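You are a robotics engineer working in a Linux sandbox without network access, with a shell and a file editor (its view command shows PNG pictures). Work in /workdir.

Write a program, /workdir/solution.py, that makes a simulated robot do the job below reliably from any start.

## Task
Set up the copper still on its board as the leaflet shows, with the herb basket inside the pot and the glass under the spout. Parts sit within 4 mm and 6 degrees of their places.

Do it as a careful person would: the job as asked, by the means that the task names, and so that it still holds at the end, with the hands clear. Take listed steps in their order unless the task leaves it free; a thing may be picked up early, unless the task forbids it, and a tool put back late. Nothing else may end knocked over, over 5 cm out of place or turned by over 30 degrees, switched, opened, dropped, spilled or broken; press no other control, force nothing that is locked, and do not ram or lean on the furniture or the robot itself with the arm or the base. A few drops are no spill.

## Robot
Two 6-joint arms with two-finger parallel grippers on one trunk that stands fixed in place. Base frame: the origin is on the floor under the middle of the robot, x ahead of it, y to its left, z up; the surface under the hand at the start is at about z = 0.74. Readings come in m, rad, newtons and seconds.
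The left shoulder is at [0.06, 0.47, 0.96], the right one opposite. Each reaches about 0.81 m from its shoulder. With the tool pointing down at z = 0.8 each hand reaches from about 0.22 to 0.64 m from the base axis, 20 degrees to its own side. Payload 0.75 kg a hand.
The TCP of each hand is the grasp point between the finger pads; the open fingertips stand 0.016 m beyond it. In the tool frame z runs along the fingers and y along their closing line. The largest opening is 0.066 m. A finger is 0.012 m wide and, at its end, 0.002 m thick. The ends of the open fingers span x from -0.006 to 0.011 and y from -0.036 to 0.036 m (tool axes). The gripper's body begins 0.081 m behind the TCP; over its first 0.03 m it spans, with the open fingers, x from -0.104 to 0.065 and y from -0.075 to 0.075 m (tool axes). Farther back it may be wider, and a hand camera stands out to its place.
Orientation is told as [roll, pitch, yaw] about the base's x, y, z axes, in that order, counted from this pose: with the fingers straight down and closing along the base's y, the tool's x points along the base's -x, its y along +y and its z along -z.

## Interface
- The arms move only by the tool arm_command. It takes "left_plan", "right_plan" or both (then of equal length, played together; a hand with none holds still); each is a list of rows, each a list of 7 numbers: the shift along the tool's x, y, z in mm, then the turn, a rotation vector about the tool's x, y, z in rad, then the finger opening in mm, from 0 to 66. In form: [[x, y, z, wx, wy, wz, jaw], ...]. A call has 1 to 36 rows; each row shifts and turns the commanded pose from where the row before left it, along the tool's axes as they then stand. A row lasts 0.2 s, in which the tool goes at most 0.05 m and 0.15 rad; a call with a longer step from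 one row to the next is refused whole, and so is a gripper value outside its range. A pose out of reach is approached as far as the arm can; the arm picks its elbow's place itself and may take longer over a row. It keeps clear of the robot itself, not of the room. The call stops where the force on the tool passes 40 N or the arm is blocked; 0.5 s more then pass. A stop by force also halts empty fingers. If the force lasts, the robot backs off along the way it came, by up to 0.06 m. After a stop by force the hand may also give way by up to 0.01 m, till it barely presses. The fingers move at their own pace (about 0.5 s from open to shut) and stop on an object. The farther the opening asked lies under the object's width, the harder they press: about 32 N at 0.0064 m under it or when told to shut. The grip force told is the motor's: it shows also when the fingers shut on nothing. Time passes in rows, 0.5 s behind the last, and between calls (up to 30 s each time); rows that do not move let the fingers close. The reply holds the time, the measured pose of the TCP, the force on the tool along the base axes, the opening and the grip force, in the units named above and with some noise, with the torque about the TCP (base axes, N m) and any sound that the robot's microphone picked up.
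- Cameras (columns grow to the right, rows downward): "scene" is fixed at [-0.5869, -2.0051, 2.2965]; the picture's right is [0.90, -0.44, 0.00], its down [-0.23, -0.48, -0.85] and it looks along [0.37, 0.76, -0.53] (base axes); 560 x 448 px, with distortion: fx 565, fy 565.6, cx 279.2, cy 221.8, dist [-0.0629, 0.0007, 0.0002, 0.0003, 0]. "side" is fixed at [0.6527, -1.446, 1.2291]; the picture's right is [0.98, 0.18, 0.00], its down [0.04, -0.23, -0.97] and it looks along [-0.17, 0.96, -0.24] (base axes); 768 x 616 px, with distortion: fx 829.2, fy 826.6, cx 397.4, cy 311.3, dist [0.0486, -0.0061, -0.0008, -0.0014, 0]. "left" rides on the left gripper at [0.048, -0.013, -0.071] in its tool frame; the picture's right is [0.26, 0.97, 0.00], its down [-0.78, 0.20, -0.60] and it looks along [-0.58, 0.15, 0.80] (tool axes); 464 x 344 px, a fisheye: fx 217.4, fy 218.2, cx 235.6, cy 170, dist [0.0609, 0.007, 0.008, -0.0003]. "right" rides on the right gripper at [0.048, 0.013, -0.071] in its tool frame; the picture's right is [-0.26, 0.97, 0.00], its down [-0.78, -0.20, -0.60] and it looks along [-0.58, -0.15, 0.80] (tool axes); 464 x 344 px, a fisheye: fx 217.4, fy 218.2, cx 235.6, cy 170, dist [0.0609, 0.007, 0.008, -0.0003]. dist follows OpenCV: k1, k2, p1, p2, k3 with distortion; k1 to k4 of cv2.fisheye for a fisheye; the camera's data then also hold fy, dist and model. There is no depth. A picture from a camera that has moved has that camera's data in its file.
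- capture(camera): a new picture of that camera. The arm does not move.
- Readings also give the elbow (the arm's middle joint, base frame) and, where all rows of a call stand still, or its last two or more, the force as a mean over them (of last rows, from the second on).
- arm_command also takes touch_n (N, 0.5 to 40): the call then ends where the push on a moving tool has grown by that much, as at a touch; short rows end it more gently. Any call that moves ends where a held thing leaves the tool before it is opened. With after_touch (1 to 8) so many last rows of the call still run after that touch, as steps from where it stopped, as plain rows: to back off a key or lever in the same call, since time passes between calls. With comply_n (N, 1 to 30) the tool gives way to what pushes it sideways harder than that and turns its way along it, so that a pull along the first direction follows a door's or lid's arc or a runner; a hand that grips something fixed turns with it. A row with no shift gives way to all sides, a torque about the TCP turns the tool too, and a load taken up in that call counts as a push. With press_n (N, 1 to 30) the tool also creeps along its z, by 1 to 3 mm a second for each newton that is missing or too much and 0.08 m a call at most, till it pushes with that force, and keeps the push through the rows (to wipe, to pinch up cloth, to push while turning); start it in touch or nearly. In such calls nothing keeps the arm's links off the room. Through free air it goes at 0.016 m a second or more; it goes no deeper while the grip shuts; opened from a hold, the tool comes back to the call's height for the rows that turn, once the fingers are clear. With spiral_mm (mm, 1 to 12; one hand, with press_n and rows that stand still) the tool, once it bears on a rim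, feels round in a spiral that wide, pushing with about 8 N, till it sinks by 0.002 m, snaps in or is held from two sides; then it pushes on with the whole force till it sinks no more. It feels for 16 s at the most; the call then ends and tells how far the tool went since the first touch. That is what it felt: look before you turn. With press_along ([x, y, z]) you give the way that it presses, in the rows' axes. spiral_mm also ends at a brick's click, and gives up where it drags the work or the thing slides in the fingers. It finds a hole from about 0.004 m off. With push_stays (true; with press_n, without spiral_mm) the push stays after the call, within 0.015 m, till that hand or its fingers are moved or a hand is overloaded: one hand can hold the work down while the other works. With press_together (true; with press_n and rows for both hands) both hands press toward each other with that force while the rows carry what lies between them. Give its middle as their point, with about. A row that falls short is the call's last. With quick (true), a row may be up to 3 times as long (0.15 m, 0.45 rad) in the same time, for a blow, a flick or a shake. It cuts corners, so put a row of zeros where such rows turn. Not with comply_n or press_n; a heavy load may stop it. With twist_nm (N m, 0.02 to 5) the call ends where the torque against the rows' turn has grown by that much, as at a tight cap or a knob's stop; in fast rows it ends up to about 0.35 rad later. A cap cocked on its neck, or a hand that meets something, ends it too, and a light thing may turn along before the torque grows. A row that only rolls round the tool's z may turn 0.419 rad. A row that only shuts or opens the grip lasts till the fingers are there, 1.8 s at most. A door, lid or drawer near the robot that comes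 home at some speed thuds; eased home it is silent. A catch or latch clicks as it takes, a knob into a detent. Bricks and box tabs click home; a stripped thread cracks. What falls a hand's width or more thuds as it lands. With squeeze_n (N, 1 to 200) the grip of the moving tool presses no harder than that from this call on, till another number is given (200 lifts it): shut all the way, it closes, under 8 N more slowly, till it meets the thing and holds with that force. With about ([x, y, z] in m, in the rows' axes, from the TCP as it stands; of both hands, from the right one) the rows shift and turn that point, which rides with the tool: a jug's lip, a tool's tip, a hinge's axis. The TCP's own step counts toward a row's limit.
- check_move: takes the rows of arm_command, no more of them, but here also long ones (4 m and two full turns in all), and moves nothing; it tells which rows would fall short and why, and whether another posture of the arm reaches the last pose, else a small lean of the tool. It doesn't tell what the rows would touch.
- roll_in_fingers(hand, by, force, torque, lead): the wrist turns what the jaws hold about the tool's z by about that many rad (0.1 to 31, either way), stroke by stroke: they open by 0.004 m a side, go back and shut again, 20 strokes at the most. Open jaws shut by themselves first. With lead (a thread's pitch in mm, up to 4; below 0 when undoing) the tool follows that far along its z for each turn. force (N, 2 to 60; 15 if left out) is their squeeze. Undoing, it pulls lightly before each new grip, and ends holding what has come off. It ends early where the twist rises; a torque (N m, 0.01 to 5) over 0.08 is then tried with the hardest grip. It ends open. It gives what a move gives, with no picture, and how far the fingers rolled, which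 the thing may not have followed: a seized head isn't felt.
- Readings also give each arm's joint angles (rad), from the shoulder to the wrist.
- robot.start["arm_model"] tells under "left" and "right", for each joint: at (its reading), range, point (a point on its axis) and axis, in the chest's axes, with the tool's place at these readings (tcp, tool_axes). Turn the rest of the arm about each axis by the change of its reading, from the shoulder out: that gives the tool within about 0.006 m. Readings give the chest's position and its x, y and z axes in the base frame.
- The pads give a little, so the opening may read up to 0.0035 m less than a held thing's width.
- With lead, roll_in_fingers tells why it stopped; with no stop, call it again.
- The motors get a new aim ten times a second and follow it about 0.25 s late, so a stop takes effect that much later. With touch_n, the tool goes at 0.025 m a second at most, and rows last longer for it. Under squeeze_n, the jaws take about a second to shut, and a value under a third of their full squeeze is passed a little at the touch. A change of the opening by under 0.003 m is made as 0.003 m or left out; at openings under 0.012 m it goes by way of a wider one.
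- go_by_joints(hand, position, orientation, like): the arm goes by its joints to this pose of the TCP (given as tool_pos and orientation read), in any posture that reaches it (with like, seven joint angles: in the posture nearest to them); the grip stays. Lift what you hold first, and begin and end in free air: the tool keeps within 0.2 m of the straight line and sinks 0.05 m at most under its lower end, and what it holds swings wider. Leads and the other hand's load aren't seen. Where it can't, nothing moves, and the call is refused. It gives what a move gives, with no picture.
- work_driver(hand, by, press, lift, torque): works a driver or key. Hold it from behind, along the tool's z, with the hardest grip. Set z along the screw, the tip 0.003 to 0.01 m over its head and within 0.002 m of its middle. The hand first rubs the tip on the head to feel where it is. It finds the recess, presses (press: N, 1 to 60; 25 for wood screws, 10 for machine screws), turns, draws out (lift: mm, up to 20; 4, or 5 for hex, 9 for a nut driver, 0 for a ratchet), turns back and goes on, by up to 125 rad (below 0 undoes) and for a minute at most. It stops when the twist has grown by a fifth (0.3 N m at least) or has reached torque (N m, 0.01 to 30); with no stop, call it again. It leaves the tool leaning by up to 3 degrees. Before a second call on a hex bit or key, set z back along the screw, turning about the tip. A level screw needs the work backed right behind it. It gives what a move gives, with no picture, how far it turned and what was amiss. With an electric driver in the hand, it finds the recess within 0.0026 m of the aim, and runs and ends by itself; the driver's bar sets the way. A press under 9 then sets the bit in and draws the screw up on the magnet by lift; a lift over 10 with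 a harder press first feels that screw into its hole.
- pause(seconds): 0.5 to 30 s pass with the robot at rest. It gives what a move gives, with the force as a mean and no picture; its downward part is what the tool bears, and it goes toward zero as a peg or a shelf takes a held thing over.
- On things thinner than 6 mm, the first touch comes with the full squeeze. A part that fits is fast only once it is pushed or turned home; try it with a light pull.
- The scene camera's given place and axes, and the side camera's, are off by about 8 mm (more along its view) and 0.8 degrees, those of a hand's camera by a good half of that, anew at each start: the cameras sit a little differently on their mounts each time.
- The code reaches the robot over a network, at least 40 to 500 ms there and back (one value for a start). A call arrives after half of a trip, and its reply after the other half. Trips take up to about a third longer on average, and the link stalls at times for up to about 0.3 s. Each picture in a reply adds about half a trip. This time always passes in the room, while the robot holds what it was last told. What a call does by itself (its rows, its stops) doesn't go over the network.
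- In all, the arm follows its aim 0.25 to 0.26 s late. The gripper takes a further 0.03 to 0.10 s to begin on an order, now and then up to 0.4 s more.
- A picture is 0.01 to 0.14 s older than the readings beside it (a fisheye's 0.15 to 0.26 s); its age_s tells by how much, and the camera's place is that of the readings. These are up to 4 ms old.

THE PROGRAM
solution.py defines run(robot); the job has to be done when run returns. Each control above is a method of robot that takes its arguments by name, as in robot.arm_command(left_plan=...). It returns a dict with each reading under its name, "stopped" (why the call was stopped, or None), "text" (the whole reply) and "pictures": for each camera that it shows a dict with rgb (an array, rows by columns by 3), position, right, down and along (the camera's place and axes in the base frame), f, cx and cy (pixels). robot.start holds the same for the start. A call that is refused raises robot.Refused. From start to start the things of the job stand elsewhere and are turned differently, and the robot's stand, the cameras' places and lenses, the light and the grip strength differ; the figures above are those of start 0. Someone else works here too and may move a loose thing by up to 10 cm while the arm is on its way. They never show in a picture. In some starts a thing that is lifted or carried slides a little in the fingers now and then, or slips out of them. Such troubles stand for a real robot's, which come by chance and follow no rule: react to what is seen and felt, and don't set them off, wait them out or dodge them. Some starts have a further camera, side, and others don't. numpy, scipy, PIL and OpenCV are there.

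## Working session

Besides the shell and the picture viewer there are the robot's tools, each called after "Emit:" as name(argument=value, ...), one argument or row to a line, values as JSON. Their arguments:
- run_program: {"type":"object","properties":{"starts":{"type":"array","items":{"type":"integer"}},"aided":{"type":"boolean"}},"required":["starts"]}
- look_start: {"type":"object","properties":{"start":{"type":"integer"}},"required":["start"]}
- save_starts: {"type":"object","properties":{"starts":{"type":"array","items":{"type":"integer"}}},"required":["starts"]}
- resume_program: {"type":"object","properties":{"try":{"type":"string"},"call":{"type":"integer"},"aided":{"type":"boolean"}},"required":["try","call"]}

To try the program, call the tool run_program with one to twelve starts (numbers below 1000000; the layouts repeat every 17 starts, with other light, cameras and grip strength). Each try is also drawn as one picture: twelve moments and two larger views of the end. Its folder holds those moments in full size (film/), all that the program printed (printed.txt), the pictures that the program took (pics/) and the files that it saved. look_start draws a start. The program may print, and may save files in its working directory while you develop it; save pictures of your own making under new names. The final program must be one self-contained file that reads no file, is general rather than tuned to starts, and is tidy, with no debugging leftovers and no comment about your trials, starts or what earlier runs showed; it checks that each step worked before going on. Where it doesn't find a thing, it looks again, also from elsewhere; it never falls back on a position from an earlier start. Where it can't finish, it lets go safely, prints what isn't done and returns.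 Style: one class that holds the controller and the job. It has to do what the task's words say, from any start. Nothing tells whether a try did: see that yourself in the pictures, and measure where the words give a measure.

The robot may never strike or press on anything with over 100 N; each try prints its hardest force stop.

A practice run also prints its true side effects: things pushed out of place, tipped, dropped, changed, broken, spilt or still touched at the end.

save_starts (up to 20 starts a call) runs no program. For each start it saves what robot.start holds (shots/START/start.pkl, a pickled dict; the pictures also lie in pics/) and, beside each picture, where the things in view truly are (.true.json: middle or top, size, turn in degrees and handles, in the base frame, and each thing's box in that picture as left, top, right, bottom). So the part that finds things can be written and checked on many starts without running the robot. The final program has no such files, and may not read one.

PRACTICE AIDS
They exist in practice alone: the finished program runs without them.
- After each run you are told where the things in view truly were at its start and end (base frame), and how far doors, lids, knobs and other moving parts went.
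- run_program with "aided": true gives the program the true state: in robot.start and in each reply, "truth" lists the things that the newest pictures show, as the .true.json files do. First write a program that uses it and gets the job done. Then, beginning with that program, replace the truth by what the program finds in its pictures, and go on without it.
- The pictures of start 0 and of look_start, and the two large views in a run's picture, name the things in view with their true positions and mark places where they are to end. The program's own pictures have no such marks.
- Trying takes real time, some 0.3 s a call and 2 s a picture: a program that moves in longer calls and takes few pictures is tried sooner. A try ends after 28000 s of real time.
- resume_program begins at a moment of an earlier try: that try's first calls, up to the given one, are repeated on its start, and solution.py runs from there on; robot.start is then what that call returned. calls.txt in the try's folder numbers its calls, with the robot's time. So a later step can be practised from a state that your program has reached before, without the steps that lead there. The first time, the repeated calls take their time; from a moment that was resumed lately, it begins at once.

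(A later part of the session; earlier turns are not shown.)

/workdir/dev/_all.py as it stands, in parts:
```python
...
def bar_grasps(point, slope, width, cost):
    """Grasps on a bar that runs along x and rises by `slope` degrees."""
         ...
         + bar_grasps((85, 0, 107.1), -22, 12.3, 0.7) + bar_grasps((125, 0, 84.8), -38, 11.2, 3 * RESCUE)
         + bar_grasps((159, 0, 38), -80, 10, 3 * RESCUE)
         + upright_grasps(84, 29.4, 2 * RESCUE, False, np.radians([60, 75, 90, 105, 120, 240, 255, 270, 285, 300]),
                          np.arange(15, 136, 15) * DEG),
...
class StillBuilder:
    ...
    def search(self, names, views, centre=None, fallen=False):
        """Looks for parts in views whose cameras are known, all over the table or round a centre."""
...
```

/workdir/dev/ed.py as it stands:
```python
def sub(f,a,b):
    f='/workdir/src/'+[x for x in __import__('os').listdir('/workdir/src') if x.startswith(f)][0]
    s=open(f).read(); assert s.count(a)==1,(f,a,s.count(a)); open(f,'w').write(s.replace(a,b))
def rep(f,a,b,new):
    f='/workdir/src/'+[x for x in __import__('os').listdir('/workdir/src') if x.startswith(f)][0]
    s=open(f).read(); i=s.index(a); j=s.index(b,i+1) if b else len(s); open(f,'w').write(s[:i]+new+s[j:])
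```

Emit:
resume_program(
  try="038_start217",
  call=398,
  aided=true,
)

```text
start 217: the program ran to its end; ended at 2057 s after 568 calls; force stops 0; side effects: hs swan on the floor; picture: runs/039_start217/film.png
truly, at the start (base frame, m): still board middle [0.438, -0.027, 0.798], turned -89.0 degrees; spirit burner middle [0.306, 0.216, 0.761], turned 60.0 degrees; still trivet middle [0.357, 0.347, 0.773], turned -174.0 degrees; copper still pot middle [0.514, 0.26, 0.792], turned -59.0 degrees; herb basket middle [0.64, 0.105, 0.772], turned 2.0 degrees; onion shaped still head middle [0.523, 0.412, 0.791], turned 97.0 degrees; little green glass middle [0.3, -0.078, 0.767], turned 74.0 degrees; worm cooler middle [0.464, -0.497, 0.788], turned -6.0 degrees; swan neck pipe middle [0.665, -0.231, 0.82], turned -84.0 degrees; dial thermometer middle [0.357, -0.221, 0.761], turned -39.0 degrees; thermometer holder middle [0.465, -0.235, 0.753], turned -90.0 degrees; pipe rest middle [0.666, -0.235, 0.791], turned -84.0 degrees
truly, at the end (base frame, m): still board middle [0.438, -0.027, 0.798], turned -89.0 degrees; spirit burner middle [0.455, 0.05, 0.779], turned -155.0 degrees; still trivet middle [0.455, 0.051, 0.791], turned -89.0 degrees; copper still pot middle [0.456, 0.052, 0.868], turned -77.0 degrees; herb basket middle [0.456, 0.052, 0.914], turned -35.0 degrees; onion shaped still head middle [0.456, 0.052, 0.959], turned 94.0 degrees; little green glass middle [0.385, -0.109, 0.785], turned -162.0 degrees; worm cooler middle [0.44, -0.108, 0.888], turned -93.0 degrees; swan neck pipe middle [-0.238, -0.257, 0.013], turned 156.0 degrees; dial thermometer middle [0.357, -0.221, 0.761], turned -39.0 degrees
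Trouble with the pipe: the fingers did not close on the pipe
Trouble with the pipe: the rest seems to have moved
Trouble with the pipe: the fingers did not close on the pipe
Trouble with the pipe: the fingers did not close on the pipe
Trouble with the pipe: the fingers did not close on the pipe
Trouble with the pipe: the fingers did not close on the pipe
Trouble with the pipe: the fingers did not close on the pipe
Trouble with the pipe: the fingers did not close on the pipe
Trouble with the pipe: the fingers did not close on the pipe
Trouble with the pipe: the fingers did not close on the pipe
Trouble with the pipe: the fingers did not close on the pipe
Trouble with the pipe: the fingers did not close on the pipe
Trouble with the pipe: the fingers did not close on the pipe
Trouble with the pipe: no hand can bring the pipe to its place
Trouble with the pipe: the right arm was stopped: stopped in row 20 (right hand): the held thing left the tool; the commanded pose is now the measured one
Trouble with the pipe: the right arm was stopped: out of reach
Trouble with the pipe: the right arm was stopped: out of reach
Giving up: the pipe or its seat is not to be seen within reach
Not in place: pipe, thermometer
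home: 7 wall 2243
```

```bash
cd /workdir; grep -v "watch az" runs/039_start217/log.txt | grep -E "PICK|jaw . 0 |FAIL in pick|!!|MOVED|INSERT|FIND" | cut -c1-190 | head -90
```

```text
398 t809 FIND_AGAIN pipe
400 t814    MOVED pipe (66.0 51.0 -59.0) yaw -13.0 tilt 109
400 t814    MOVED rest (-3.0 -2.0 0.0) yaw 2.0 tilt 0
405 t831 PICK right pipe tilt 49 at (159.0 0.0 38.0) from (80.6 -12.5 79.1) q (0.4 1.1 0.9 -0.8 0.4 -1.7)
415 t871    MOVED pipe (2.0 0.0 -8.0) yaw 0.0 tilt 98
421 t880   jaw r 0 -> 10.2 F 33.5
423 t882    MOVED rest (-3.0 -1.0 0.0) yaw 1.0 tilt 0
426 t914    MOVED cooler (-1.0 2.0 0.0) yaw -6.0 tilt 0
429 t914 PICK left pipe tilt 83 at (52.0 0.0 116.8) from (49.1 12.9 94.8) q (0.5 0.2 2.0 1.9 0.9 2.4)
455 t958   jaw l 0 -> 0.0 F 25.6
457 t962   FAIL in pick Failure('the fingers did not close on the pipe')
458 t964   jaw r 0 -> 9.6 F 33.4
466 t988 PICK left pipe tilt 128 at (52.0 0.0 116.8) from (53.3 13.2 112.0) q (0.6 0.6 1.9 2.5 1.8 -0.2)
477 t1034   FAIL in pick Failure('the rest seems to have moved')
478 t1038   jaw r 0 -> 9.6 F 33.1
484 t1060 FIND_AGAIN rest
498 t1136 PICK left pipe tilt 76 at (28.0 0.0 116.0) from (41.8 -3.5 95.8) q (0.8 0.5 1.3 1.4 0.8 1.5)
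522 t1168   jaw l 0 -> 0.0 F 25.7
524 t1172   FAIL in pick Failure('the fingers did not close on the pipe')
525 t1173   jaw r 0 -> 9.5 F 32.9
532 t1195 PICK left pipe tilt 75 at (28.0 0.0 116.0) from (42.0 -3.4 96.4) q (0.8 0.5 1.3 1.4 0.8 -1.6)
558 t1228   jaw l 0 -> 0.0 F 26.1
560 t1232   FAIL in pick Failure('the fingers did not close on the pipe')
561 t1233   jaw r 0 -> 9.5 F 32.5
568 t1256 PICK left pipe tilt 75 at (28.0 0.0 116.0) from (35.3 3.8 96.1) q (1.2 0.1 1.8 -1.7 0.6 -1.2)
593 t1300   jaw l 0 -> 0.0 F 25.9
595 t1304   FAIL in pick Failure('the fingers did not close on the pipe')
596 t1305   jaw r 0 -> 9.5 F 32.9
604 t1332 PICK left pipe tilt 75 at (28.0 0.0 116.0) from (35.2 3.8 96.2) q (1.2 0.1 1.8 -1.6 0.6 1.9)
626 t1366   jaw l 0 -> 0.0 F 26.0
628 t1370   FAIL in pick Failure('the fingers did not close on the pipe')
629 t1372   jaw r 0 -> 9.5 F 33.0
636 t1395 PICK left pipe tilt 75 at (28.0 0.0 116.0) from (39.9 -3.9 96.0) q (0.9 0.4 1.5 1.6 0.4 1.4)
658 t1430   jaw l 0 -> 0.0 F 25.6
660 t1434   FAIL in pick Failure('the fingers did not close on the pipe')
661 t1435   jaw r 0 -> 9.5 F 32.8
668 t1456 PICK left pipe tilt 75 at (28.0 0.0 116.0) from (40.1 -3.8 96.1) q (0.9 0.4 1.5 1.6 0.4 -1.7)
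689 t1487   jaw l 0 -> 0.0 F 25.6
691 t1491   FAIL in pick Failure('the fingers did not close on the pipe')
692 t1492   jaw r 0 -> 9.5 F 33.1
699 t1516 PICK left pipe tilt 67 at (52.0 0.0 116.8) from (35.4 3.9 96.3) q (0.6 0.4 1.3 1.2 1.2 0.0)
723 t1564   jaw l 0 -> 0.0 F 25.7
725 t1568   FAIL in pick Failure('the fingers did not close on the pipe')
726 t1570   jaw r 0 -> 9.5 F 33.1
733 t1588 PICK left pipe tilt 75 at (28.0 0.0 116.0) from (35.4 3.8 96.2) q (1.2 0.1 1.8 -1.7 0.6 -1.2)
755 t1638   jaw l 0 -> 0.0 F 26.0
757 t1642   FAIL in pick Failure('the fingers did not close on the pipe')
758 t1643   jaw r 0 -> 9.5 F 33.1
766 t1668 PICK left pipe tilt 75 at (28.0 0.0 116.0) from (35.4 3.7 96.0) q (1.2 0.1 1.8 -1.7 0.6 1.9)
789 t1717   jaw l 0 -> 0.0 F 26.6
791 t1721   FAIL in pick Failure('the fingers did not close on the pipe')
792 t1722   jaw r 0 -> 9.5 F 32.8
799 t1744 PICK left pipe tilt 75 at (52.0 0.0 116.8) from (38.2 -4.7 96.2) q (0.8 0.5 1.2 1.4 0.7 -0.2)
822 t1789   jaw l 0 -> 0.0 F 25.7
824 t1793   FAIL in pick Failure('the fingers did not close on the pipe')
825 t1794   jaw r 0 -> 9.5 F 32.8
832 t1814 PICK left pipe tilt 90 at (0.0 0.0 84.0) from (38.1 -4.5 96.4) q (1.4 0.7 1.2 -1.6 1.4 1.9)
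851 t1848   jaw l 0 -> 0.0 F 25.1
853 t1852   FAIL in pick Failure('the fingers did not close on the pipe')
854 t1853   jaw r 0 -> 9.5 F 32.8
862 t1888   jaw r 0 -> 9.5 F 32.7
865 t1916    !! stopped in row 20 (right hand): the held thing left the tool; the commanded pose is now the measured one ['heard: thud, thud', 'stopped in row 20 (right hand): the held thing
866 t1918   jaw r 0 -> 0.0 F 25.9
869 t1923    !! None ['right hand out of reach, approached as far as the arm can: row 10 (row 10: joint 5 at its end (1 is at the shoulder); short by 0.008 m and 0.0 rad)']
871 t1935 FIND_AGAIN pipe
872 t1940    !! None ["right hand out of reach, approached as far as the arm can: row 23 (row 23: the arm would meet the robot's body; short by 0.025 m and 0.087 rad)"]
873 t1942    !! None ['right hand out of reach, approached as far as the arm can: row 2 (row 2: joint 6 at its end (1 is at the shoulder); short by 0.034 m and 0.035 rad)']
874 t1943    !! None ['right hand out of reach, approached as far as the arm can: row 1 (row 1: joint 6 at its end (1 is at the shoulder); short by 0.043 m and 0.052 rad)']
875 t1944    !! None ['right hand out of reach, approached as far as the arm can: row 1 (row 1: joint 6 at its end (1 is at the shoulder); short by 0.043 m and 0.07 rad)']
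876 t1945    !! None ['right hand out of reach, approached as far as the arm can: row 1 (row 1: joint 6 at its end (1 is at the shoulder); short by 0.042 m and 0.052 rad)']
877 t1946    !! None ['right hand out of reach, approached as far as the arm can: row 1 (row 1: joint 6 at its end (1 is at the shoulder); short by 0.042 m and 0.087 rad)']
878 t1948    !! None ['right hand out of reach, approached as far as the arm can: row 1 (row 1: joint 6 at its end (1 is at the shoulder); short by 0.043 m and 0.087 rad)']
879 t1949    !! None ['right hand out of reach, approached as far as the arm can: row 1 (row 1: joint 6 at its end (1 is at the shoulder); short by 0.043 m and 0.087 rad)']
880 t1950    !! None ['right hand out of reach, approached as far as the arm can: row 1 (row 1: joint 6 at its end (1 is at the shoulder); short by 0.042 m and 0.105 rad)']
881 t1952    !! None ['right hand out of reach, approached as far as the arm can: row 1 (row 1: joint 6 at its end (1 is at the shoulder); short by 0.042 m and 0.105 rad)']
882 t1953    !! None ['right hand out of reach, approached as far as the arm can: row 1 (row 1: joint 6 at its end (1 is at the shoulder); short by 0.044 m and 0.07 rad)']
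883 t1954    !! None ['right hand out of reach, approached as far as the arm can: row 1 (row 1: joint 6 at its end (1 is at the shoulder); short by 0.045 m and 0.07 rad)']
884 t1955    !! None ['right hand out of reach, approached as far as the arm can: row 1 (row 1: joint 5, 6 at its end (1 is at the shoulder); short by 0.034 m and 0.052 rad)']
885 t1956    !! None ['right hand out of reach, approached as far as the arm can: row 1 (row 1: joint 5, 6 at its end (1 is at the shoulder); short by 0.045 m and 0.07 rad)']
886 t1958    !! None ['right hand out of reach, approached as far as the arm can: row 1 (row 1: joint 5, 6 at its end (1 is at the shoulder); short by 0.045 m and 0.087 rad)']
887 t1959    !! None ['right hand out of reach, approached as far as the arm can: row 1 (row 1: joint 5, 6 at its end (1 is at the shoulder); short by 0.046 m and 0.087 rad)']
888 t1960    !! None ['right hand out of reach, approached as far as the arm can: row 1 (row 1: joint 5, 6 at its end (1 is at the shoulder); short by 0.045 m and 0.105 rad)']
889 t1961    !! None ['right hand out of reach, approached as far as the arm can: row 1 (row 1: joint 5, 6 at its end (1 is at the shoulder); short by 0.041 m and 0.105 rad)']
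890 t1963    !! None ['right hand out of reach, approached as far as the arm can: row 1 (row 1: joint 5, 6 at its end (1 is at the shoulder); short by 0.043 m and 0.087 rad)']
891 t1964    !! None ['right hand out of reach, approached as far as the arm can: row 1 (row 1: joint 5, 6 at its end (1 is at the shoulder); short by 0.044 m and 0.105 rad)']
892 t1965    !! None ['right hand out of reach, approached as far as the arm can: row 1 (row 1: joint 5, 6 at its end (1 is at the shoulder); short by 0.04 m and 0.105 rad)']
893 t1966    !! None ['right hand out of reach, approached as far as the arm can: row 1 (row 1: joint 5, 6 at its end (1 is at the shoulder); short by 0.041 m and 0.07 rad)']
894 t1967    !! None ['right hand out of reach, approached as far as the arm can: row 1 (row 1: joint 5, 6 at its end (1 is at the shoulder); short by 0.035 m and 0.052 rad)']
895 t1969    !! None ['right hand out of reach, approached as far as the arm can: row 1 (row 1: joint 5, 6 at its end (1 is at the shoulder); short by 0.043 m and 0.07 rad)']
896 t1970    !! None ['right hand out of reach, approached as far as the arm can: row 1 (row 1: joint 5, 6 at its end (1 is at the shoulder); short by 0.046 m and 0.087 rad)']
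```

View /workdir/runs/039_start217/film.png

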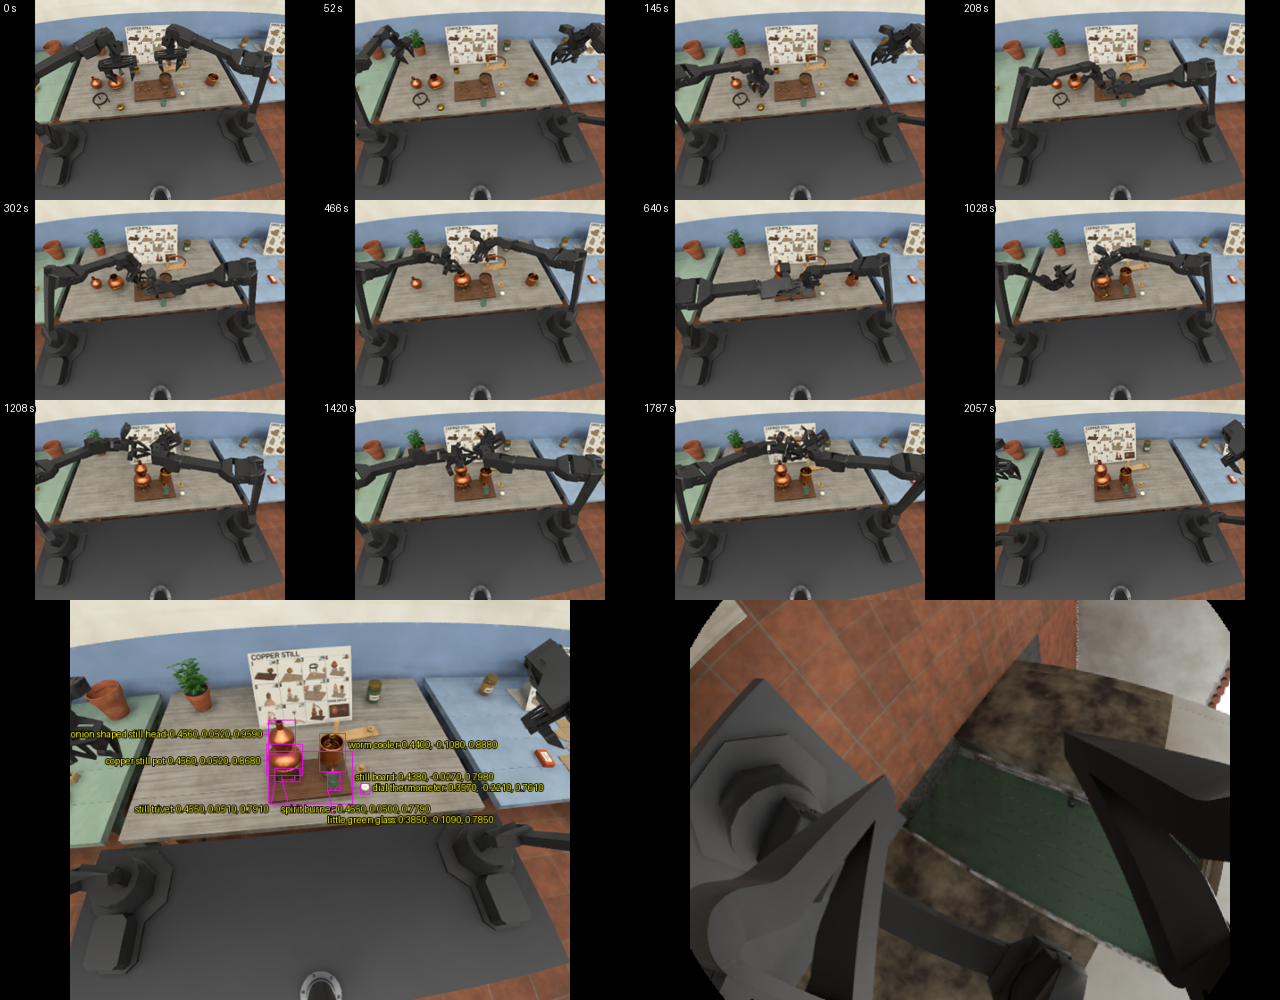

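```bash
cd /workdir; sed -n '/^419 /,/^470 /p' runs/039_start217/log.txt | cut -c1-170; echo ...; sed -n '/^854 /,/^872 /p' runs/039_start217/log.txt | cut -c1-210;  echo ...; sed -n '/^896 /,$p' runs/039_start217/log.txt | cut -c1-170 | grep -v "out of reach, appr" | tail -30
```

```text
...
854 t1853   jaw r 0 -> 9.5 F 32.8
855 t1855   jaw l 60 -> 59.6 F 0.0
858 t1875  look r pipe?37/7 head68 rest75 | grip (88.1 34.6 210.7) w9.5 lean 0.3 | true z1048 tilt 137 d(-194.5 16.2 -86.7)
859 t1875  look r head71 rest75 | grip (88.1 34.6 210.7) w9.5 lean 0.3 | true z1048 tilt 137 d(-194.4 16.3 -86.4)
860 t1875  look r head71 rest79 | grip (88.1 34.6 210.7) w9.5 lean 0.2 | true z1048 tilt 137 d(-194.5 16.4 -86.2)
861 t1875  look r pipe56 head70 rest80 | grip (248.2 -613.2 -384.8) w9.5 lean 94.2 | true z1048 tilt 137 d(-178.1 -720.6 507.0)
861 t1875   FAIL in advance Failure('no hand can bring the pipe to its place')
861 t1875 RECOVER
862 t1888   jaw r 0 -> 9.5 F 32.7
863 t1890   jaw l 66 -> 65.6 F 0.0
865 t1916    !! stopped in row 20 (right hand): the held thing left the tool; the commanded pose is now the measured one ['heard: thud, thud', 'stopped in row 20 (right hand): the held thing left the tool; the 
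865 t1916   FAIL in drive Stopped('the right arm was stopped: stopped in row 20 (right hand): the held thing left the tool; the commanded pose is now the measured one')
865 t1916   FAIL in drive Stopped('the right arm was stopped: stopped in row 20 (right hand): the held thing left the tool; the commanded pose is now the measured one')
865 t1916   FAIL in advance Stopped('the right arm was stopped: stopped in row 20 (right hand): the held thing left the tool; the commanded pose is now the measured one')
865 t1916 RECOVER
866 t1918   jaw r 0 -> 0.0 F 25.9
866 t1918 LOSE pipe
867 t1919   jaw l 66 -> 65.6 F 0.1
868 t1920   jaw r 14 -> 14.0 F 0.1
869 t1923    !! None ['right hand out of reach, approached as far as the arm can: row 10 (row 10: joint 5 at its end (1 is at the shoulder); short by 0.008 m and 0.0 rad)']
869 t1923   FAIL in drive Stopped('the right arm was stopped: out of reach')
869 t1923   FAIL in drive Stopped('the right arm was stopped: out of reach')
871 t1935    drive r 1 err (14.8 -10.8 -30.4) 69.0deg F(2.5 -1.3 7.0)
871 t1935 FIND_AGAIN pipe
872 t1940    !! None ["right hand out of reach, approached as far as the arm can: row 23 (row 23: the arm would meet the robot's body; short by 0.025 m and 0.087 rad)"]
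...
953 t2041   FAIL in drive Stopped('the right arm was stopped: out of reach')
954 t2042   FAIL in drive Stopped('the right arm was stopped: out of reach')
954 t2042   FAIL in drive Stopped('the right arm was stopped: out of reach')
955 t2043   FAIL in drive Stopped('the right arm was stopped: out of reach')
955 t2043   FAIL in drive Stopped('the right arm was stopped: out of reach')
956 t2044   FAIL in drive Stopped('the right arm was stopped: out of reach')
956 t2044   FAIL in drive Stopped('the right arm was stopped: out of reach')
957 t2046   FAIL in drive Stopped('the right arm was stopped: out of reach')
957 t2046   FAIL in drive Stopped('the right arm was stopped: out of reach')
957 t2046   FAIL in watch Failure('the right camera finds no place to look from')
958 t2047   FAIL in drive Stopped('the right arm was stopped: out of reach')
958 t2047   FAIL in drive Stopped('the right arm was stopped: out of reach')
959 t2048   FAIL in drive Stopped('the right arm was stopped: out of reach')
959 t2048   FAIL in drive Stopped('the right arm was stopped: out of reach')
959 t2048 TOUR
960 t2050   FAIL in drive Stopped('the right arm was stopped: out of reach')
960 t2050   FAIL in drive Stopped('the right arm was stopped: out of reach')
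960 t2050   FAIL in tour Stopped('the right arm was stopped: out of reach')
960 t2050   FAIL in find_again Stopped('the right arm was stopped: out of reach')
960 t2050   FAIL in advance Stopped('the right arm was stopped: out of reach')
960 t2050 RECOVER
961 t2051   jaw l 66 -> 65.6 F 0.1
962 t2052   jaw r 66 -> 66.0 F 0.0
963 t2053   FAIL in drive Stopped('the right arm was stopped: out of reach')
963 t2053   FAIL in drive Stopped('the right arm was stopped: out of reach')
964 t2055   jaw l 66 -> 65.6 F 0.2
965 t2056   jaw r 66 -> 66.0 F 0.2
966 t2057   FAIL in drive Stopped('the right arm was stopped: out of reach')
966 t2057   FAIL in drive Stopped('the right arm was stopped: out of reach')
966 t2057 END wall 2243 mem 214
```

```bash
cd /workdir/dev; export OMP_NUM_THREADS=1 OPENBLAS_NUM_THREADS=1; cat v.py | head -30; ls ../runs/039_start217/v | sort -n | tr '\n' ' ' | cut -c1-200
```

```text
from lib import *
# python v.py RUN call[:crop] ...   overlays of the filter's poses
def load(run,c):
    d=pickle.load(open(f'/workdir/runs/{run}/v/{c}.pkl','rb')); L=d['lens']; L['rgb']=cv2.imdecode(L['rgb'],1)
    v=make_view(L); v.camera=d['camera']; v.d=d; return v
def draw(v,s=2,names=None,dots=True,label=''):
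    d=v.d; back=inverse(v.camera); items=[]
    if dots:
      for n,P in d['poses'].items():
        if names and n not in names: continue
        others=[(SHAPES[m],back@Q,.0003) for m,Q in d['poses'].items() if m!=n]
        p,_=visible_edges(v,SHAPES[n],back@P,others,4.0)
        items.append((apply(back@P,p),(0,255,0) if n!=d['active'] else (255,0,255)))
    return overlay(v,items,s,label)
def crop(v,im,s,point,half):
    u=project(v.lens,apply(inverse(v.camera),np.array(point))); H,W=im.shape[:2]
    x,y=int(W-u[0]*s),int(H-u[1]*s); x=np.clip(x,half,W-half); y=np.clip(y,half,H-half)
    return im[y-half:y+half,x-half:x+half].copy()
if __name__=='__main__':
    run=sys.argv[1]; ims=[]
    for a in sys.argv[2:]:
        a=a.split(':'); v=load(run,a[0].rstrip('n')); dots=not a[0].endswith('n')
        if len(a)==1: ims.append(draw(v,1.5,dots=dots,label=a[0]))
        else:
            s=float(a[3]) if len(a)>3 else 3; P=v.d['poses'][a[1]]
            im=crop(v,draw(v,s,dots=dots),s,apply(P,UP*float(a[2])*MM),250); ims.append(cv2.putText(im,a[0],(5,20),0,.55,(0,255,255),2))
    cols=3 if ims[0].shape[1]<600 else 2
    while len(ims)%cols and len(ims)>cols: ims.append(0*ims[0])
    cv2.imwrite('/workdir/dev/a.png',np.concatenate([np.concatenate(ims[i:i+cols],1) for i in range(0,len(ims),cols)]))
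400.pkl 402.pkl 405.pkl 407.pkl 409.pkl 411.pkl 415.pkl 416.pkl 423.pkl 426.pkl 427.pkl 428.pkl 429.pkl 432.pkl 433.pkl 434.pkl 435.pkl 437.pkl 438.pkl 439.pkl 440.pkl 442.pkl 443.pkl 444.pkl 445.pkl 
```

```bash
cd /workdir; awk '$1>=415 && $1<=470' runs/039_start217/log.txt | cut -c1-170; cd dev; export OMP_NUM_THREADS=1 OPENBLAS_NUM_THREADS=1; python v.py 039_start217 423 426 429 435
```

```text
415 t871    MOVED pipe (2.0 0.0 -8.0) yaw 0.0 tilt 98
415 t871  look r pipe?33 lean 108.2 | true z685 tilt 98 d(64.8 -19.3 105.1)
416 t871  look r pipe84 lean 101.9 | true z685 tilt 98 d(68.3 -22.3 101.7)
421 t880   jaw r 0 -> 10.2 F 33.5
423 t882    MOVED rest (-3.0 -1.0 0.0) yaw 1.0 tilt 0
423 t882  look r rest64 pipe88 | grip (158.6 1.8 38.2) w9.7 lean 101.9 | true z698 tilt 101 d(58.1 -21.9 118.4)
425 t914    drive r 6 err (-3.2 -1.0 -11.7) 1.5deg F(-4.5 -6.6 -3.7)
426 t914    MOVED cooler (-1.0 2.0 0.0) yaw -6.0 tilt 0
426 t914  look r pipe?18 head83 | grip (158.6 1.8 38.2) w9.6 lean 1.3 | true z829 tilt 130 d(163.2 147.6 118.6)
427 t914  look r pipe?43/6 head84 | grip (158.6 1.8 38.2) w9.6 lean 1.3 | true z830 tilt 130 d(163.9 147.2 117.9)
428 t914  look r pipe?54 head84 | grip (158.6 1.8 38.2) w9.6 lean 1.3 | true z830 tilt 130 d(164.1 147.3 118.2)
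429 t914  look r pipe?47 head85 | grip (158.6 1.8 38.2) w9.6 lean 1.2 | true z830 tilt 130 d(163.2 147.3 118.4)
429 t914 PICK left pipe tilt 83 at (52.0 0.0 116.8) from (49.1 12.9 94.8) q (0.5 0.2 2.0 1.9 0.9 2.4)
432 t933  look l pipe?42/5 boar76 pot83 head63 triv64 rest63 cool56 | grip (158.6 1.8 38.2) w9.6 lean 0.8 | true z834 tilt 130 d(164.0 146.5 119.5)
433 t933  look l pipe?31/5 boar75 pot81 head62 triv61 rest65 cool65 | grip (158.6 1.8 38.2) w9.6 lean 0.8 | true z834 tilt 130 d(164.0 146.5 119.5)
434 t933  look l pipe?43 boar72 pot82 head61 triv60 rest64 cool64 | grip (158.6 1.8 38.2) w9.6 lean 0.8 | true z834 tilt 130 d(164.0 146.5 119.5)
435 t933  look l pipe?40 boar73 pot81 head65 triv62 rest63 cool64 | grip (158.6 1.8 38.2) w9.6 lean 0.8 | true z834 tilt 130 d(164.1 146.5 119.5)
437 t938  look l pipe?29/7 boar82 pot82 head64 triv70 cool64 rest69 | grip (158.6 1.8 38.2) w9.6 lean 0.7 | true z835 tilt 130 d(162.0 146.3 119.9)
438 t938  look l pipe?29 boar82 pot82 head63 triv68 cool65 rest65 | grip (158.6 1.8 38.2) w9.6 lean 0.7 | true z835 tilt 130 d(162.0 146.3 119.9)
439 t938  look l pipe?41 boar78 pot83 head62 triv64 cool70 rest68 | grip (158.6 1.8 38.2) w9.6 lean 0.7 | true z835 tilt 130 d(162.0 146.3 119.9)
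440 t938  look l pipe?23 boar76 pot81 head63 triv64 cool61 rest72 | grip (158.6 1.8 38.2) w9.6 lean 0.7 | true z835 tilt 130 d(162.0 146.3 120.0)
442 t943  look l pipe?37 boar81 pot83 head64 cool73 rest65 | grip (158.6 1.8 38.2) w9.6 lean 0.6 | true z835 tilt 129 d(162.0 146.1 120.8)
443 t943  look l pipe?28 boar84 pot80 head63 cool67 rest61 | grip (158.6 1.8 38.2) w9.6 lean 0.6 | true z835 tilt 129 d(162.0 146.1 120.8)
444 t943  look l pipe?31 boar82 pot81 head61 cool66 rest57 | grip (158.6 1.8 38.2) w9.6 lean 0.6 | true z835 tilt 129 d(162.0 146.1 120.8)
445 t943  look l pipe?27 boar79 pot78 head61 cool62 rest60 | grip (158.6 1.8 38.2) w9.6 lean 0.6 | true z835 tilt 129 d(162.0 146.1 120.8)
447 t948  look l pipe?35/5 boar71 head61 pot82 cool68 | grip (158.6 1.8 38.2) w9.6 lean 0.6 | true z836 tilt 129 d(162.3 145.8 120.6)
448 t948  look l pipe?41/5 boar68 head60 pot82 cool65 | grip (158.6 1.8 38.2) w9.6 lean 0.6 | true z836 tilt 129 d(162.3 145.8 120.6)
449 t948  look l pipe?30 boar73 head64 pot86 cool66 | grip (158.6 1.8 38.2) w9.6 lean 0.6 | true z836 tilt 129 d(162.3 145.8 120.6)
450 t948  look l pipe?22/6 boar69 head65 pot87 cool68 | grip (158.6 1.8 38.2) w9.6 lean 0.6 | true z836 tilt 129 d(162.3 145.8 120.6)
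455 t958   jaw l 0 -> 0.0 F 25.6
456 t960   jaw l 29 -> 29.0 F 0.1
457 t962   FAIL in pick Failure('the fingers did not close on the pipe')
457 t962   FAIL in advance Failure('the fingers did not close on the pipe')
457 t962 RECOVER
458 t964   jaw r 0 -> 9.6 F 33.4
459 t965   jaw l 43 -> 43.0 F 0.1
463 t988  look r pipe?50/7 head91 | grip (158.6 1.8 38.2) w9.6 lean 0.2 | true z838 tilt 129 d(161.2 145.1 122.0)
464 t988  look r pipe?51/8 head89 | grip (158.6 1.8 38.2) w9.6 lean 0.3 | true z838 tilt 129 d(161.2 144.6 122.5)
465 t988  look r pipe?45 head90 | grip (158.6 1.8 38.2) w9.6 lean 0.3 | true z838 tilt 129 d(161.2 144.7 122.4)
466 t988  look r pipe67 head89 | grip (88.1 34.6 210.7) w9.6 lean 126.7 | true z838 tilt 129 d(199.4 146.9 281.5)
466 t988 PICK left pipe tilt 128 at (52.0 0.0 116.8) from (53.3 13.2 112.0) q (0.6 0.6 1.9 2.5 1.8 -0.2)
469 t1030  look l pipe?26/5 pot59 head72 rest?25 | grip (88.1 34.6 210.7) w9.6 lean 126.7 | true z839 tilt 128 d(199.4 146.1 282.0)
470 t1030  look l pipe?21 pot54 head71 rest?25 | grip (88.1 34.6 210.7) w9.6 lean 126.7 | true z839 tilt 128 d(199.4 146.1 282.0)
```

View /workdir/dev/a.png

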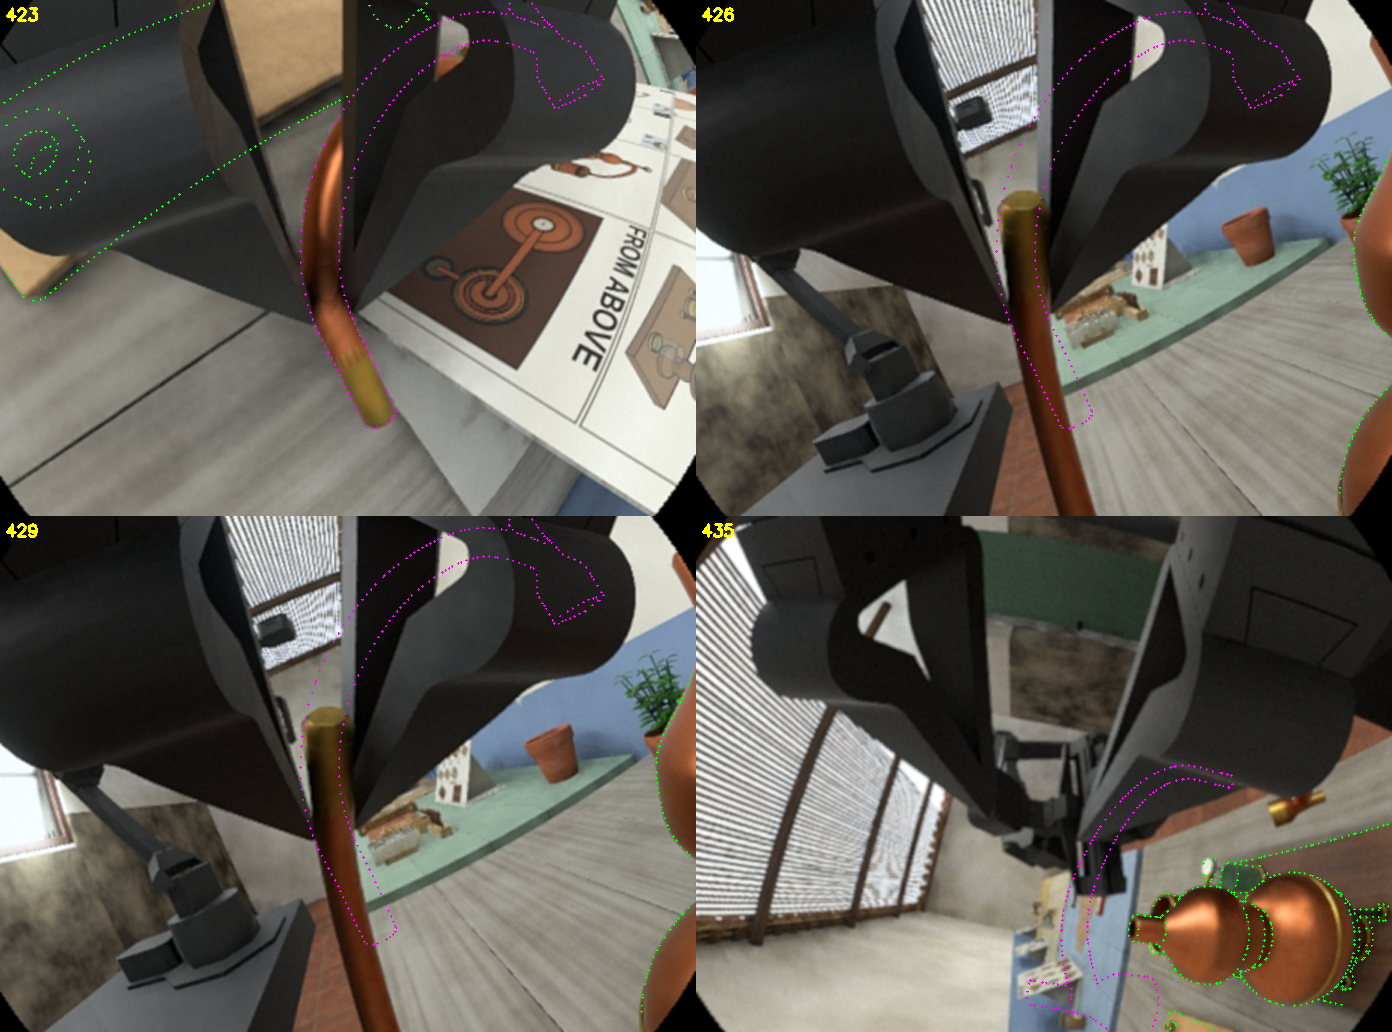

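```bash
cd /workdir/dev; python - <<'E'
from ed import *
sub('5_',"""         + bar_grasps((159, 0, 38), -80, 10, 3 * RESCUE)
""","")
import glob,re
tot=0
for f in sorted(glob.glob('/workdir/runs/0[23]*/log.txt')):
    if int(f.split('/')[3][:3])<24 or '039' in f: continue
    tot+=1; act=None; run=0; first=None
    for l in open(f):
        m=re.search(r'===== (\w+)',l)
        if m: act=m.group(1)
        if ' look ' in l:
            held='| grip' in l
            bad=held and act and not re.search(r' '+act[:4]+r'\d',l.split('|')[0])
            if bad:
                run+=1; first=first or l.split()[0]; last=l
            else:
                if run>=4: print(f.split('/')[3],act,first,run,last.split('|',1)[1].strip()[:120])
                run=0; first=None
print(tot)
E
grep -h "PICK.*pipe" ../runs/0[23]*/log.txt | sed 's/.* at (\([^)]*\)).*/\1/' | sort | uniq -c
```

```text
024_start48 burner 89 4 grip (-0.6 1.5 9.4) w46.7 lean 44.6 | true z1005 tilt 43 d(-0.7 12.4 9.0)
027_start108 pot 177 4 grip (0.1 0.9 93.0) w52.8 | seat (1.0 1.5 22.5) lean 0.8 | true z840 tilt 27 d(-9.7 3.7 -2.0)
030_start116 thermometer 442 10 grip (-0.3 0.2 37.6) w32.2 lean 0.5 | true z1053 tilt 1 d(1.3 -4.3 2.2)
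031_start119 review 550 17 grip (-0.1 0.4 36.4) w32.5 | seat (0.7 0.5 2.2) lean 0.2 | true z1038 tilt 1 d(-3.5 2.5 0.2)
031_start119 review 601 13 grip (-0.6 0.7 37.2) w32.2 | seat (1.1 -0.5 0.3) lean 0.5 | true z1036 tilt 1 d(-5.0 3.5 0.3)
031_start119 review 642 13 grip (-0.8 0.9 36.2) w32.2 | seat (0.5 0.8 3.6) lean 0.6 | true z1037 tilt 2 d(-4.6 3.6 2.6)
031_start119 review 681 21 grip (0.4 -0.3 37.6) w32.2 | seat (-0.6 0.1 2.1) lean 0.2 | true z1037 tilt 0 d(-4.7 3.8 1.1)
031_start119 review 733 13 grip (0.2 -0.8 37.4) w32.4 | seat (0.5 0.3 0.6) lean 0.3 | true z1036 tilt 1 d(-4.6 3.0 0.6)
031_start119 review 779 15 grip (-0.9 1.1 36.8) w32.2 | seat (0.2 0.5 3.2) lean 0.1 | true z1039 tilt 1 d(-3.9 3.3 0.2)
031_start121 review 603 17 grip (0.4 0.5 35.9) w32.2 | seat (0.5 0.1 2.4) lean 0.5 | true z1038 tilt 0 d(2.9 -4.5 0.1)
031_start121 review 656 13 grip (-0.6 -0.3 35.3) w32.2 | seat (-0.1 -0.6 0.7) lean 0.4 | true z1036 tilt 0 d(4.3 -4.2 0.4)
031_start121 review 698 13 grip (0.4 0.9 37.0) w32.2 | seat (0.2 -0.1 4.8) lean 0.2 | true z1040 tilt 0 d(4.4 -4.7 0.5)
031_start121 review 739 19 grip (0.9 1.4 36.8) w32.2 | seat (-0.0 0.2 0.7) lean 0.1 | true z1036 tilt 0 d(5.1 -5.5 0.4)
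031_start121 review 794 17 grip (-0.0 0.3 36.9) w32.4 | seat (0.6 -0.8 0.8) lean 0.5 | true z1037 tilt 1 d(3.6 -4.5 -0.5)
031_start121 review 846 17 grip (0.0 0.3 38.0) w32.4 | seat (-0.1 0.1 3.2) lean 0.1 | true z1038 tilt 0 d(3.0 -4.6 0.8)
031_start122 burner 117 4 grip (0.1 -0.0 22.7) w46.1 | seat (1.1 0.6 27.0) lean 0.4 | true z778 tilt 0 d(-5.5 -0.2 7.2)
031_start122 review 683 17 grip (-0.6 -1.0 37.0) w32.3 | seat (-0.8 -1.3 2.6) lean 0.2 | true z1038 tilt 3 d(-6.0 3.7 0.5)
031_start122 review 735 15 grip (-0.4 -1.2 38.8) w32.3 | seat (-0.5 -0.8 -0.4) lean 0.1 | true z1036 tilt 6 d(-6.9 2.1 -0.4)
031_start122 review 778 13 grip (-0.8 -0.8 36.0) w32.3 | seat (0.7 -1.1 2.4) lean 0.1 | true z1037 tilt 0 d(-6.6 3.7 1.3)
031_start122 review 819 17 grip (-2.2 -1.5 37.8) w32.3 | seat (0.7 0.7 2.2) lean 0.1 | true z1039 tilt 5 d(-7.4 3.4 -1.0)
031_start122 review 872 17 grip (-0.3 -0.5 36.9) w32.2 | seat (0.8 -0.2 0.8) lean 0.4 | true z1036 tilt 0 d(-6.2 4.4 0.6)
031_start122 review 921 15 grip (-0.9 -2.5 37.6) w32.2 | seat (1.2 -0.8 4.0) lean 0.2 | true z1040 tilt 5 d(-2.9 2.7 -0.3)
031_start126 review 540 58 grip (-3.7 0.5 38.0) w32.3 | seat (-1.3 0.5 -0.6) lean 0.7 | true z1036 tilt 6 d(8.4 0.3 -0.8)
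031_start126 review 648 13 grip (-3.2 0.5 37.7) w32.3 | seat (-0.3 0.4 0.4) lean 0.4 | true z1037 tilt 6 d(8.3 -0.6 -0.8)
031_start126 review 691 13 grip (-3.8 0.8 39.1) w32.3 | seat (1.5 0.3 3.1) lean 0.2 | true z1040 tilt 6 d(12.0 -0.6 -1.0)
031_start126 review 733 13 grip (0.7 -0.6 35.0) w32.3 | seat (-0.5 -0.8 1.1) lean 0.1 | true z1036 tilt 1 d(9.1 -0.5 0.8)
031_start126 review 785 15 grip (-2.8 0.7 37.0) w32.3 | seat (0.2 -0.5 -0.6) lean 0.4 | true z1036 tilt 6 d(9.5 1.0 -0.8)
031_start126 review 828 13 grip (-4.4 1.2 37.0) w32.3 | seat (1.1 0.1 4.0) lean 0.2 | true z1041 tilt 6 d(11.4 1.5 -1.2)
031_start126 review 873 15 grip (-1.5 0.6 37.5) w32.2 | seat (0.5 -1.0 2.9) lean 0.3 | true z1040 tilt 5 d(8.9 0.3 -1.4)
031_start126 review 927 15 grip (-4.0 1.0 37.3) w32.3 | seat (0.8 -0.5 1.3) lean 0.3 | true z1038 tilt 5 d(10.3 0.6 -0.9)
031_start126 review 970 13 grip (-1.9 0.3 37.7) w32.3 | seat (0.2 0.7 3.7) lean 0.1 | true z1041 tilt 6 d(9.6 0.8 -1.4)
031_start130 review 522 13 grip (0.5 -0.5 37.0) w32.4 | seat (0.7 -0.1 2.8) lean 0.2 | true z1038 tilt 1 d(-1.5 0.8 0.9)
031_start130 review 564 13 grip (0.2 -0.1 36.8) w32.4 | seat (0.5 -0.5 0.6) lean 0.0 | true z1036 tilt 0 d(-1.6 1.0 0.7)
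031_start130 review 602 13 grip (0.2 -0.5 36.9) w32.4 | seat (0.0 0.8 3.9) lean 0.1 | true z1039 tilt 1 d(-1.0 1.2 1.0)
031_start130 review 641 15 grip (0.3 -1.2 35.8) w32.4 | seat (0.6 -0.7 4.3) lean 0.2 | true z1040 tilt 0 d(-0.5 0.8 0.3)
031_start130 review 693 13 grip (-0.6 0.0 37.8) w32.4 | seat (0.0 0.7 1.0) lean 0.2 | true z1036 tilt 1 d(-0.2 -0.7 0.8)
031_start130 review 737 13 grip (0.1 -0.2 36.6) w32.6 | seat (1.0 0.3 4.0) lean 0.5 | true z1039 tilt 0 d(-1.3 0.0 0.8)
031_start132 review 464 13 grip (0.2 -0.2 36.4) w32.1 | seat (-0.2 0.1 1.7) lean 0.1 | true z1037 tilt 0 d(0.6 -3.8 0.8)
031_start132 review 505 17 grip (-0.1 -0.4 37.2) w32.1 | seat (0.2 -0.7 0.9) lean 0.1 | true z1036 tilt 0 d(1.0 -4.5 0.9)
031_start132 review 552 13 grip (0.0 -0.3 36.9) w32.1 | seat (0.2 -0.4 5.0) lean 0.4 | true z1040 tilt 0 d(0.8 -4.2 0.9)
031_start132 review 590 15 grip (0.5 0.2 37.4) w32.1 | seat (0.0 -0.2 3.4) lean 0.2 | true z1039 tilt 0 d(1.4 -4.1 0.4)
031_start132 review 635 15 grip (0.0 -0.2 36.5) w32.3 | seat (0.3 -1.0 1.4) lean 0.4 | true z1036 tilt 1 d(0.6 -2.9 1.3)
031_start132 review 681 13 grip (0.6 0.1 37.4) w32.5 | seat (-0.2 -0.7 4.1) lean 0.3 | true z1039 tilt 0 d(1.1 -3.6 0.9)
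031_start135 review 554 15 grip (0.6 0.8 35.7) w32.2 | seat (0.7 -0.6 2.8) lean 0.2 | true z1038 tilt 0 d(3.4 -11.1 0.9)
031_start135 review 599 13 grip (0.2 -0.0 37.5) w32.3 | seat (1.0 -0.0 0.7) lean 0.3 | true z1036 tilt 0 d(3.9 -11.4 0.7)
031_start135 review 641 13 grip (0.3 0.3 35.6) w32.3 | seat (1.0 0.1 2.5) lean 0.4 | true z1038 tilt 0 d(4.0 -11.2 0.4)
031_start135 review 679 15 grip (0.2 0.2 37.3) w32.3 | seat (-0.6 -0.3 1.1) lean 0.2 | true z1036 tilt 0 d(4.3 -10.5 1.0)
031_start135 review 723 13 grip (0.3 0.3 35.9) w32.3 | seat (0.3 -0.5 1.1) lean 0.3 | true z1036 tilt 0 d(4.2 -10.7 1.0)
031_start135 review 768 13 grip (0.0 0.1 36.6) w32.3 | seat (-0.2 -0.3 4.6) lean 0.4 | true z1040 tilt 0 d(5.5 -11.4 0.5)
033_start115 review 512 13 grip (-1.4 -0.3 37.9) w32.2 | seat (-0.5 -0.5 4.5) lean 0.4 | true z1040 tilt 1 d(3.9 -6.6 0.7)
033_start115 review 558 19 grip (-0.1 -0.2 36.5) w32.2 | seat (0.4 0.9 2.3) lean 0.2 | true z1037 tilt 0 d(3.7 -6.1 1.3)
033_start115 review 615 15 grip (-1.3 0.0 37.0) w32.2 | seat (0.2 -0.7 0.7) lean 0.4 | true z1036 tilt 1 d(2.6 -6.7 0.7)
033_start115 review 664 17 grip (-1.7 -0.2 37.4) w32.2 | seat (-0.6 0.1 3.2) lean 0.4 | true z1039 tilt 1 d(3.8 -5.8 0.2)
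033_start135 review 513 17 grip (1.6 1.4 37.4) w32.3 | seat (0.6 -0.2 1.3) lean 0.2 | true z1037 tilt 0 d(3.4 -9.7 0.2)
033_start135 review 567 21 grip (0.1 0.1 37.0) w32.5 | seat (0.9 0.5 3.4) lean 0.1 | true z1039 tilt 0 d(2.9 -10.0 0.3)
033_start135 review 632 13 grip (-0.1 -0.4 36.3) w32.3 | seat (1.4 0.1 1.2) lean 0.4 | true z1036 tilt 1 d(3.5 -10.3 1.1)
033_start135 review 677 13 grip (0.2 0.2 37.6) w32.3 | seat (1.2 -0.4 4.4) lean 0.4 | true z1040 tilt 1 d(3.4 -9.8 0.3)
033_start139 review 652 13 grip (-0.5 1.2 35.7) w32.2 | seat (0.6 0.2 2.3) lean 0.3 | true z1037 tilt 1 d(4.3 4.9 1.1)
033_start139 review 696 13 grip (-0.2 0.8 37.4) w32.6 | seat (-0.6 -0.4 5.3) lean 0.2 | true z1041 tilt 1 d(3.1 4.4 -0.0)
033_start139 review 745 35 grip (-0.2 -6.0 38.8) w32.6 | seat (1.0 0.2 1.6) lean 0.4 | true z1038 tilt 7 d(8.7 6.1 -0.9)
033_start139 review 834 29 grip (-0.5 0.6 35.6) w32.6 | seat (-0.3 1.3 1.8) lean 0.6 | true z1037 tilt 1 d(3.5 4.2 0.4)
033_start151 review 744 17 grip (-0.5 4.9 39.4) w32.2 | seat (-0.6 0.9 4.8) lean 0.2 | true z1041 tilt 6 d(0.1 -5.2 0.1)
033_start151 review 801 15 grip (0.2 1.1 37.7) w32.2 | seat (-0.6 0.6 6.1) lean 0.6 | true z1042 tilt 1 d(-0.4 -4.3 0.3)
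033_start151 review 858 15 grip (0.1 0.2 38.4) w32.2 | seat (-0.1 0.4 0.9) lean 0.2 | true z1036 tilt 0 d(-0.9 -4.5 1.0)
033_start151 review 910 13 grip (0.1 0.5 35.7) w32.2 | seat (0.3 -0.2 3.9) lean 0.9 | true z1040 tilt 1 d(-1.6 -5.1 -0.0)
033_start151 review 961 19 grip (1.2 0.7 37.8) w32.2 | seat (0.0 0.7 3.1) lean 0.2 | true z1039 tilt 1 d(-2.8 -4.2 0.1)
033_start160 review 566 15 grip (-3.3 0.6 39.6) w32.2 | seat (0.1 0.7 3.8) lean 0.1 | true z1040 tilt 1 d(8.7 0.0 -0.6)
033_start160 review 618 13 grip (-1.0 0.8 36.8) w32.2 | seat (-0.8 0.1 2.2) lean 0.1 | true z1037 tilt 0 d(8.7 -0.3 0.7)
033_start160 review 664 13 grip (-0.4 0.0 36.7) w32.2 | seat (0.9 0.0 1.4) lean 0.6 | true z1036 tilt 1 d(9.2 -0.2 0.7)
033_start160 review 710 17 grip (0.3 -0.3 36.6) w32.2 | seat (0.0 -0.5 6.4) lean 0.6 | true z1042 tilt 1 d(9.3 0.4 -0.3)
033_start161 review 602 15 grip (-0.1 0.1 36.6) w32.4 | seat (0.3 -0.9 4.8) lean 0.2 | true z1040 tilt 0 d(-0.4 -1.2 0.7)
033_start161 review 662 15 grip (-0.1 0.3 37.1) w32.4 | seat (1.0 -0.4 4.7) lean 0.2 | true z1040 tilt 0 d(-0.7 -1.0 0.5)
033_start161 review 709 13 grip (0.9 1.0 37.0) w32.1 | seat (-0.5 -1.0 1.0) lean 0.2 | true z1036 tilt 1 d(-1.1 -1.7 0.7)
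033_start161 review 757 15 grip (0.1 0.0 37.1) w32.4 | seat (-0.2 -0.7 4.1) lean 0.5 | true z1039 tilt 0 d(-0.9 -1.4 0.8)
82
      5 0.0 0.0 84.0
      2 125.0 0.0 84.8
      1 159.0 0.0 38.0
     10 28.0 0.0 116.0
     88 52.0 0.0 116.8
     14 85.0 0.0 107.1
```

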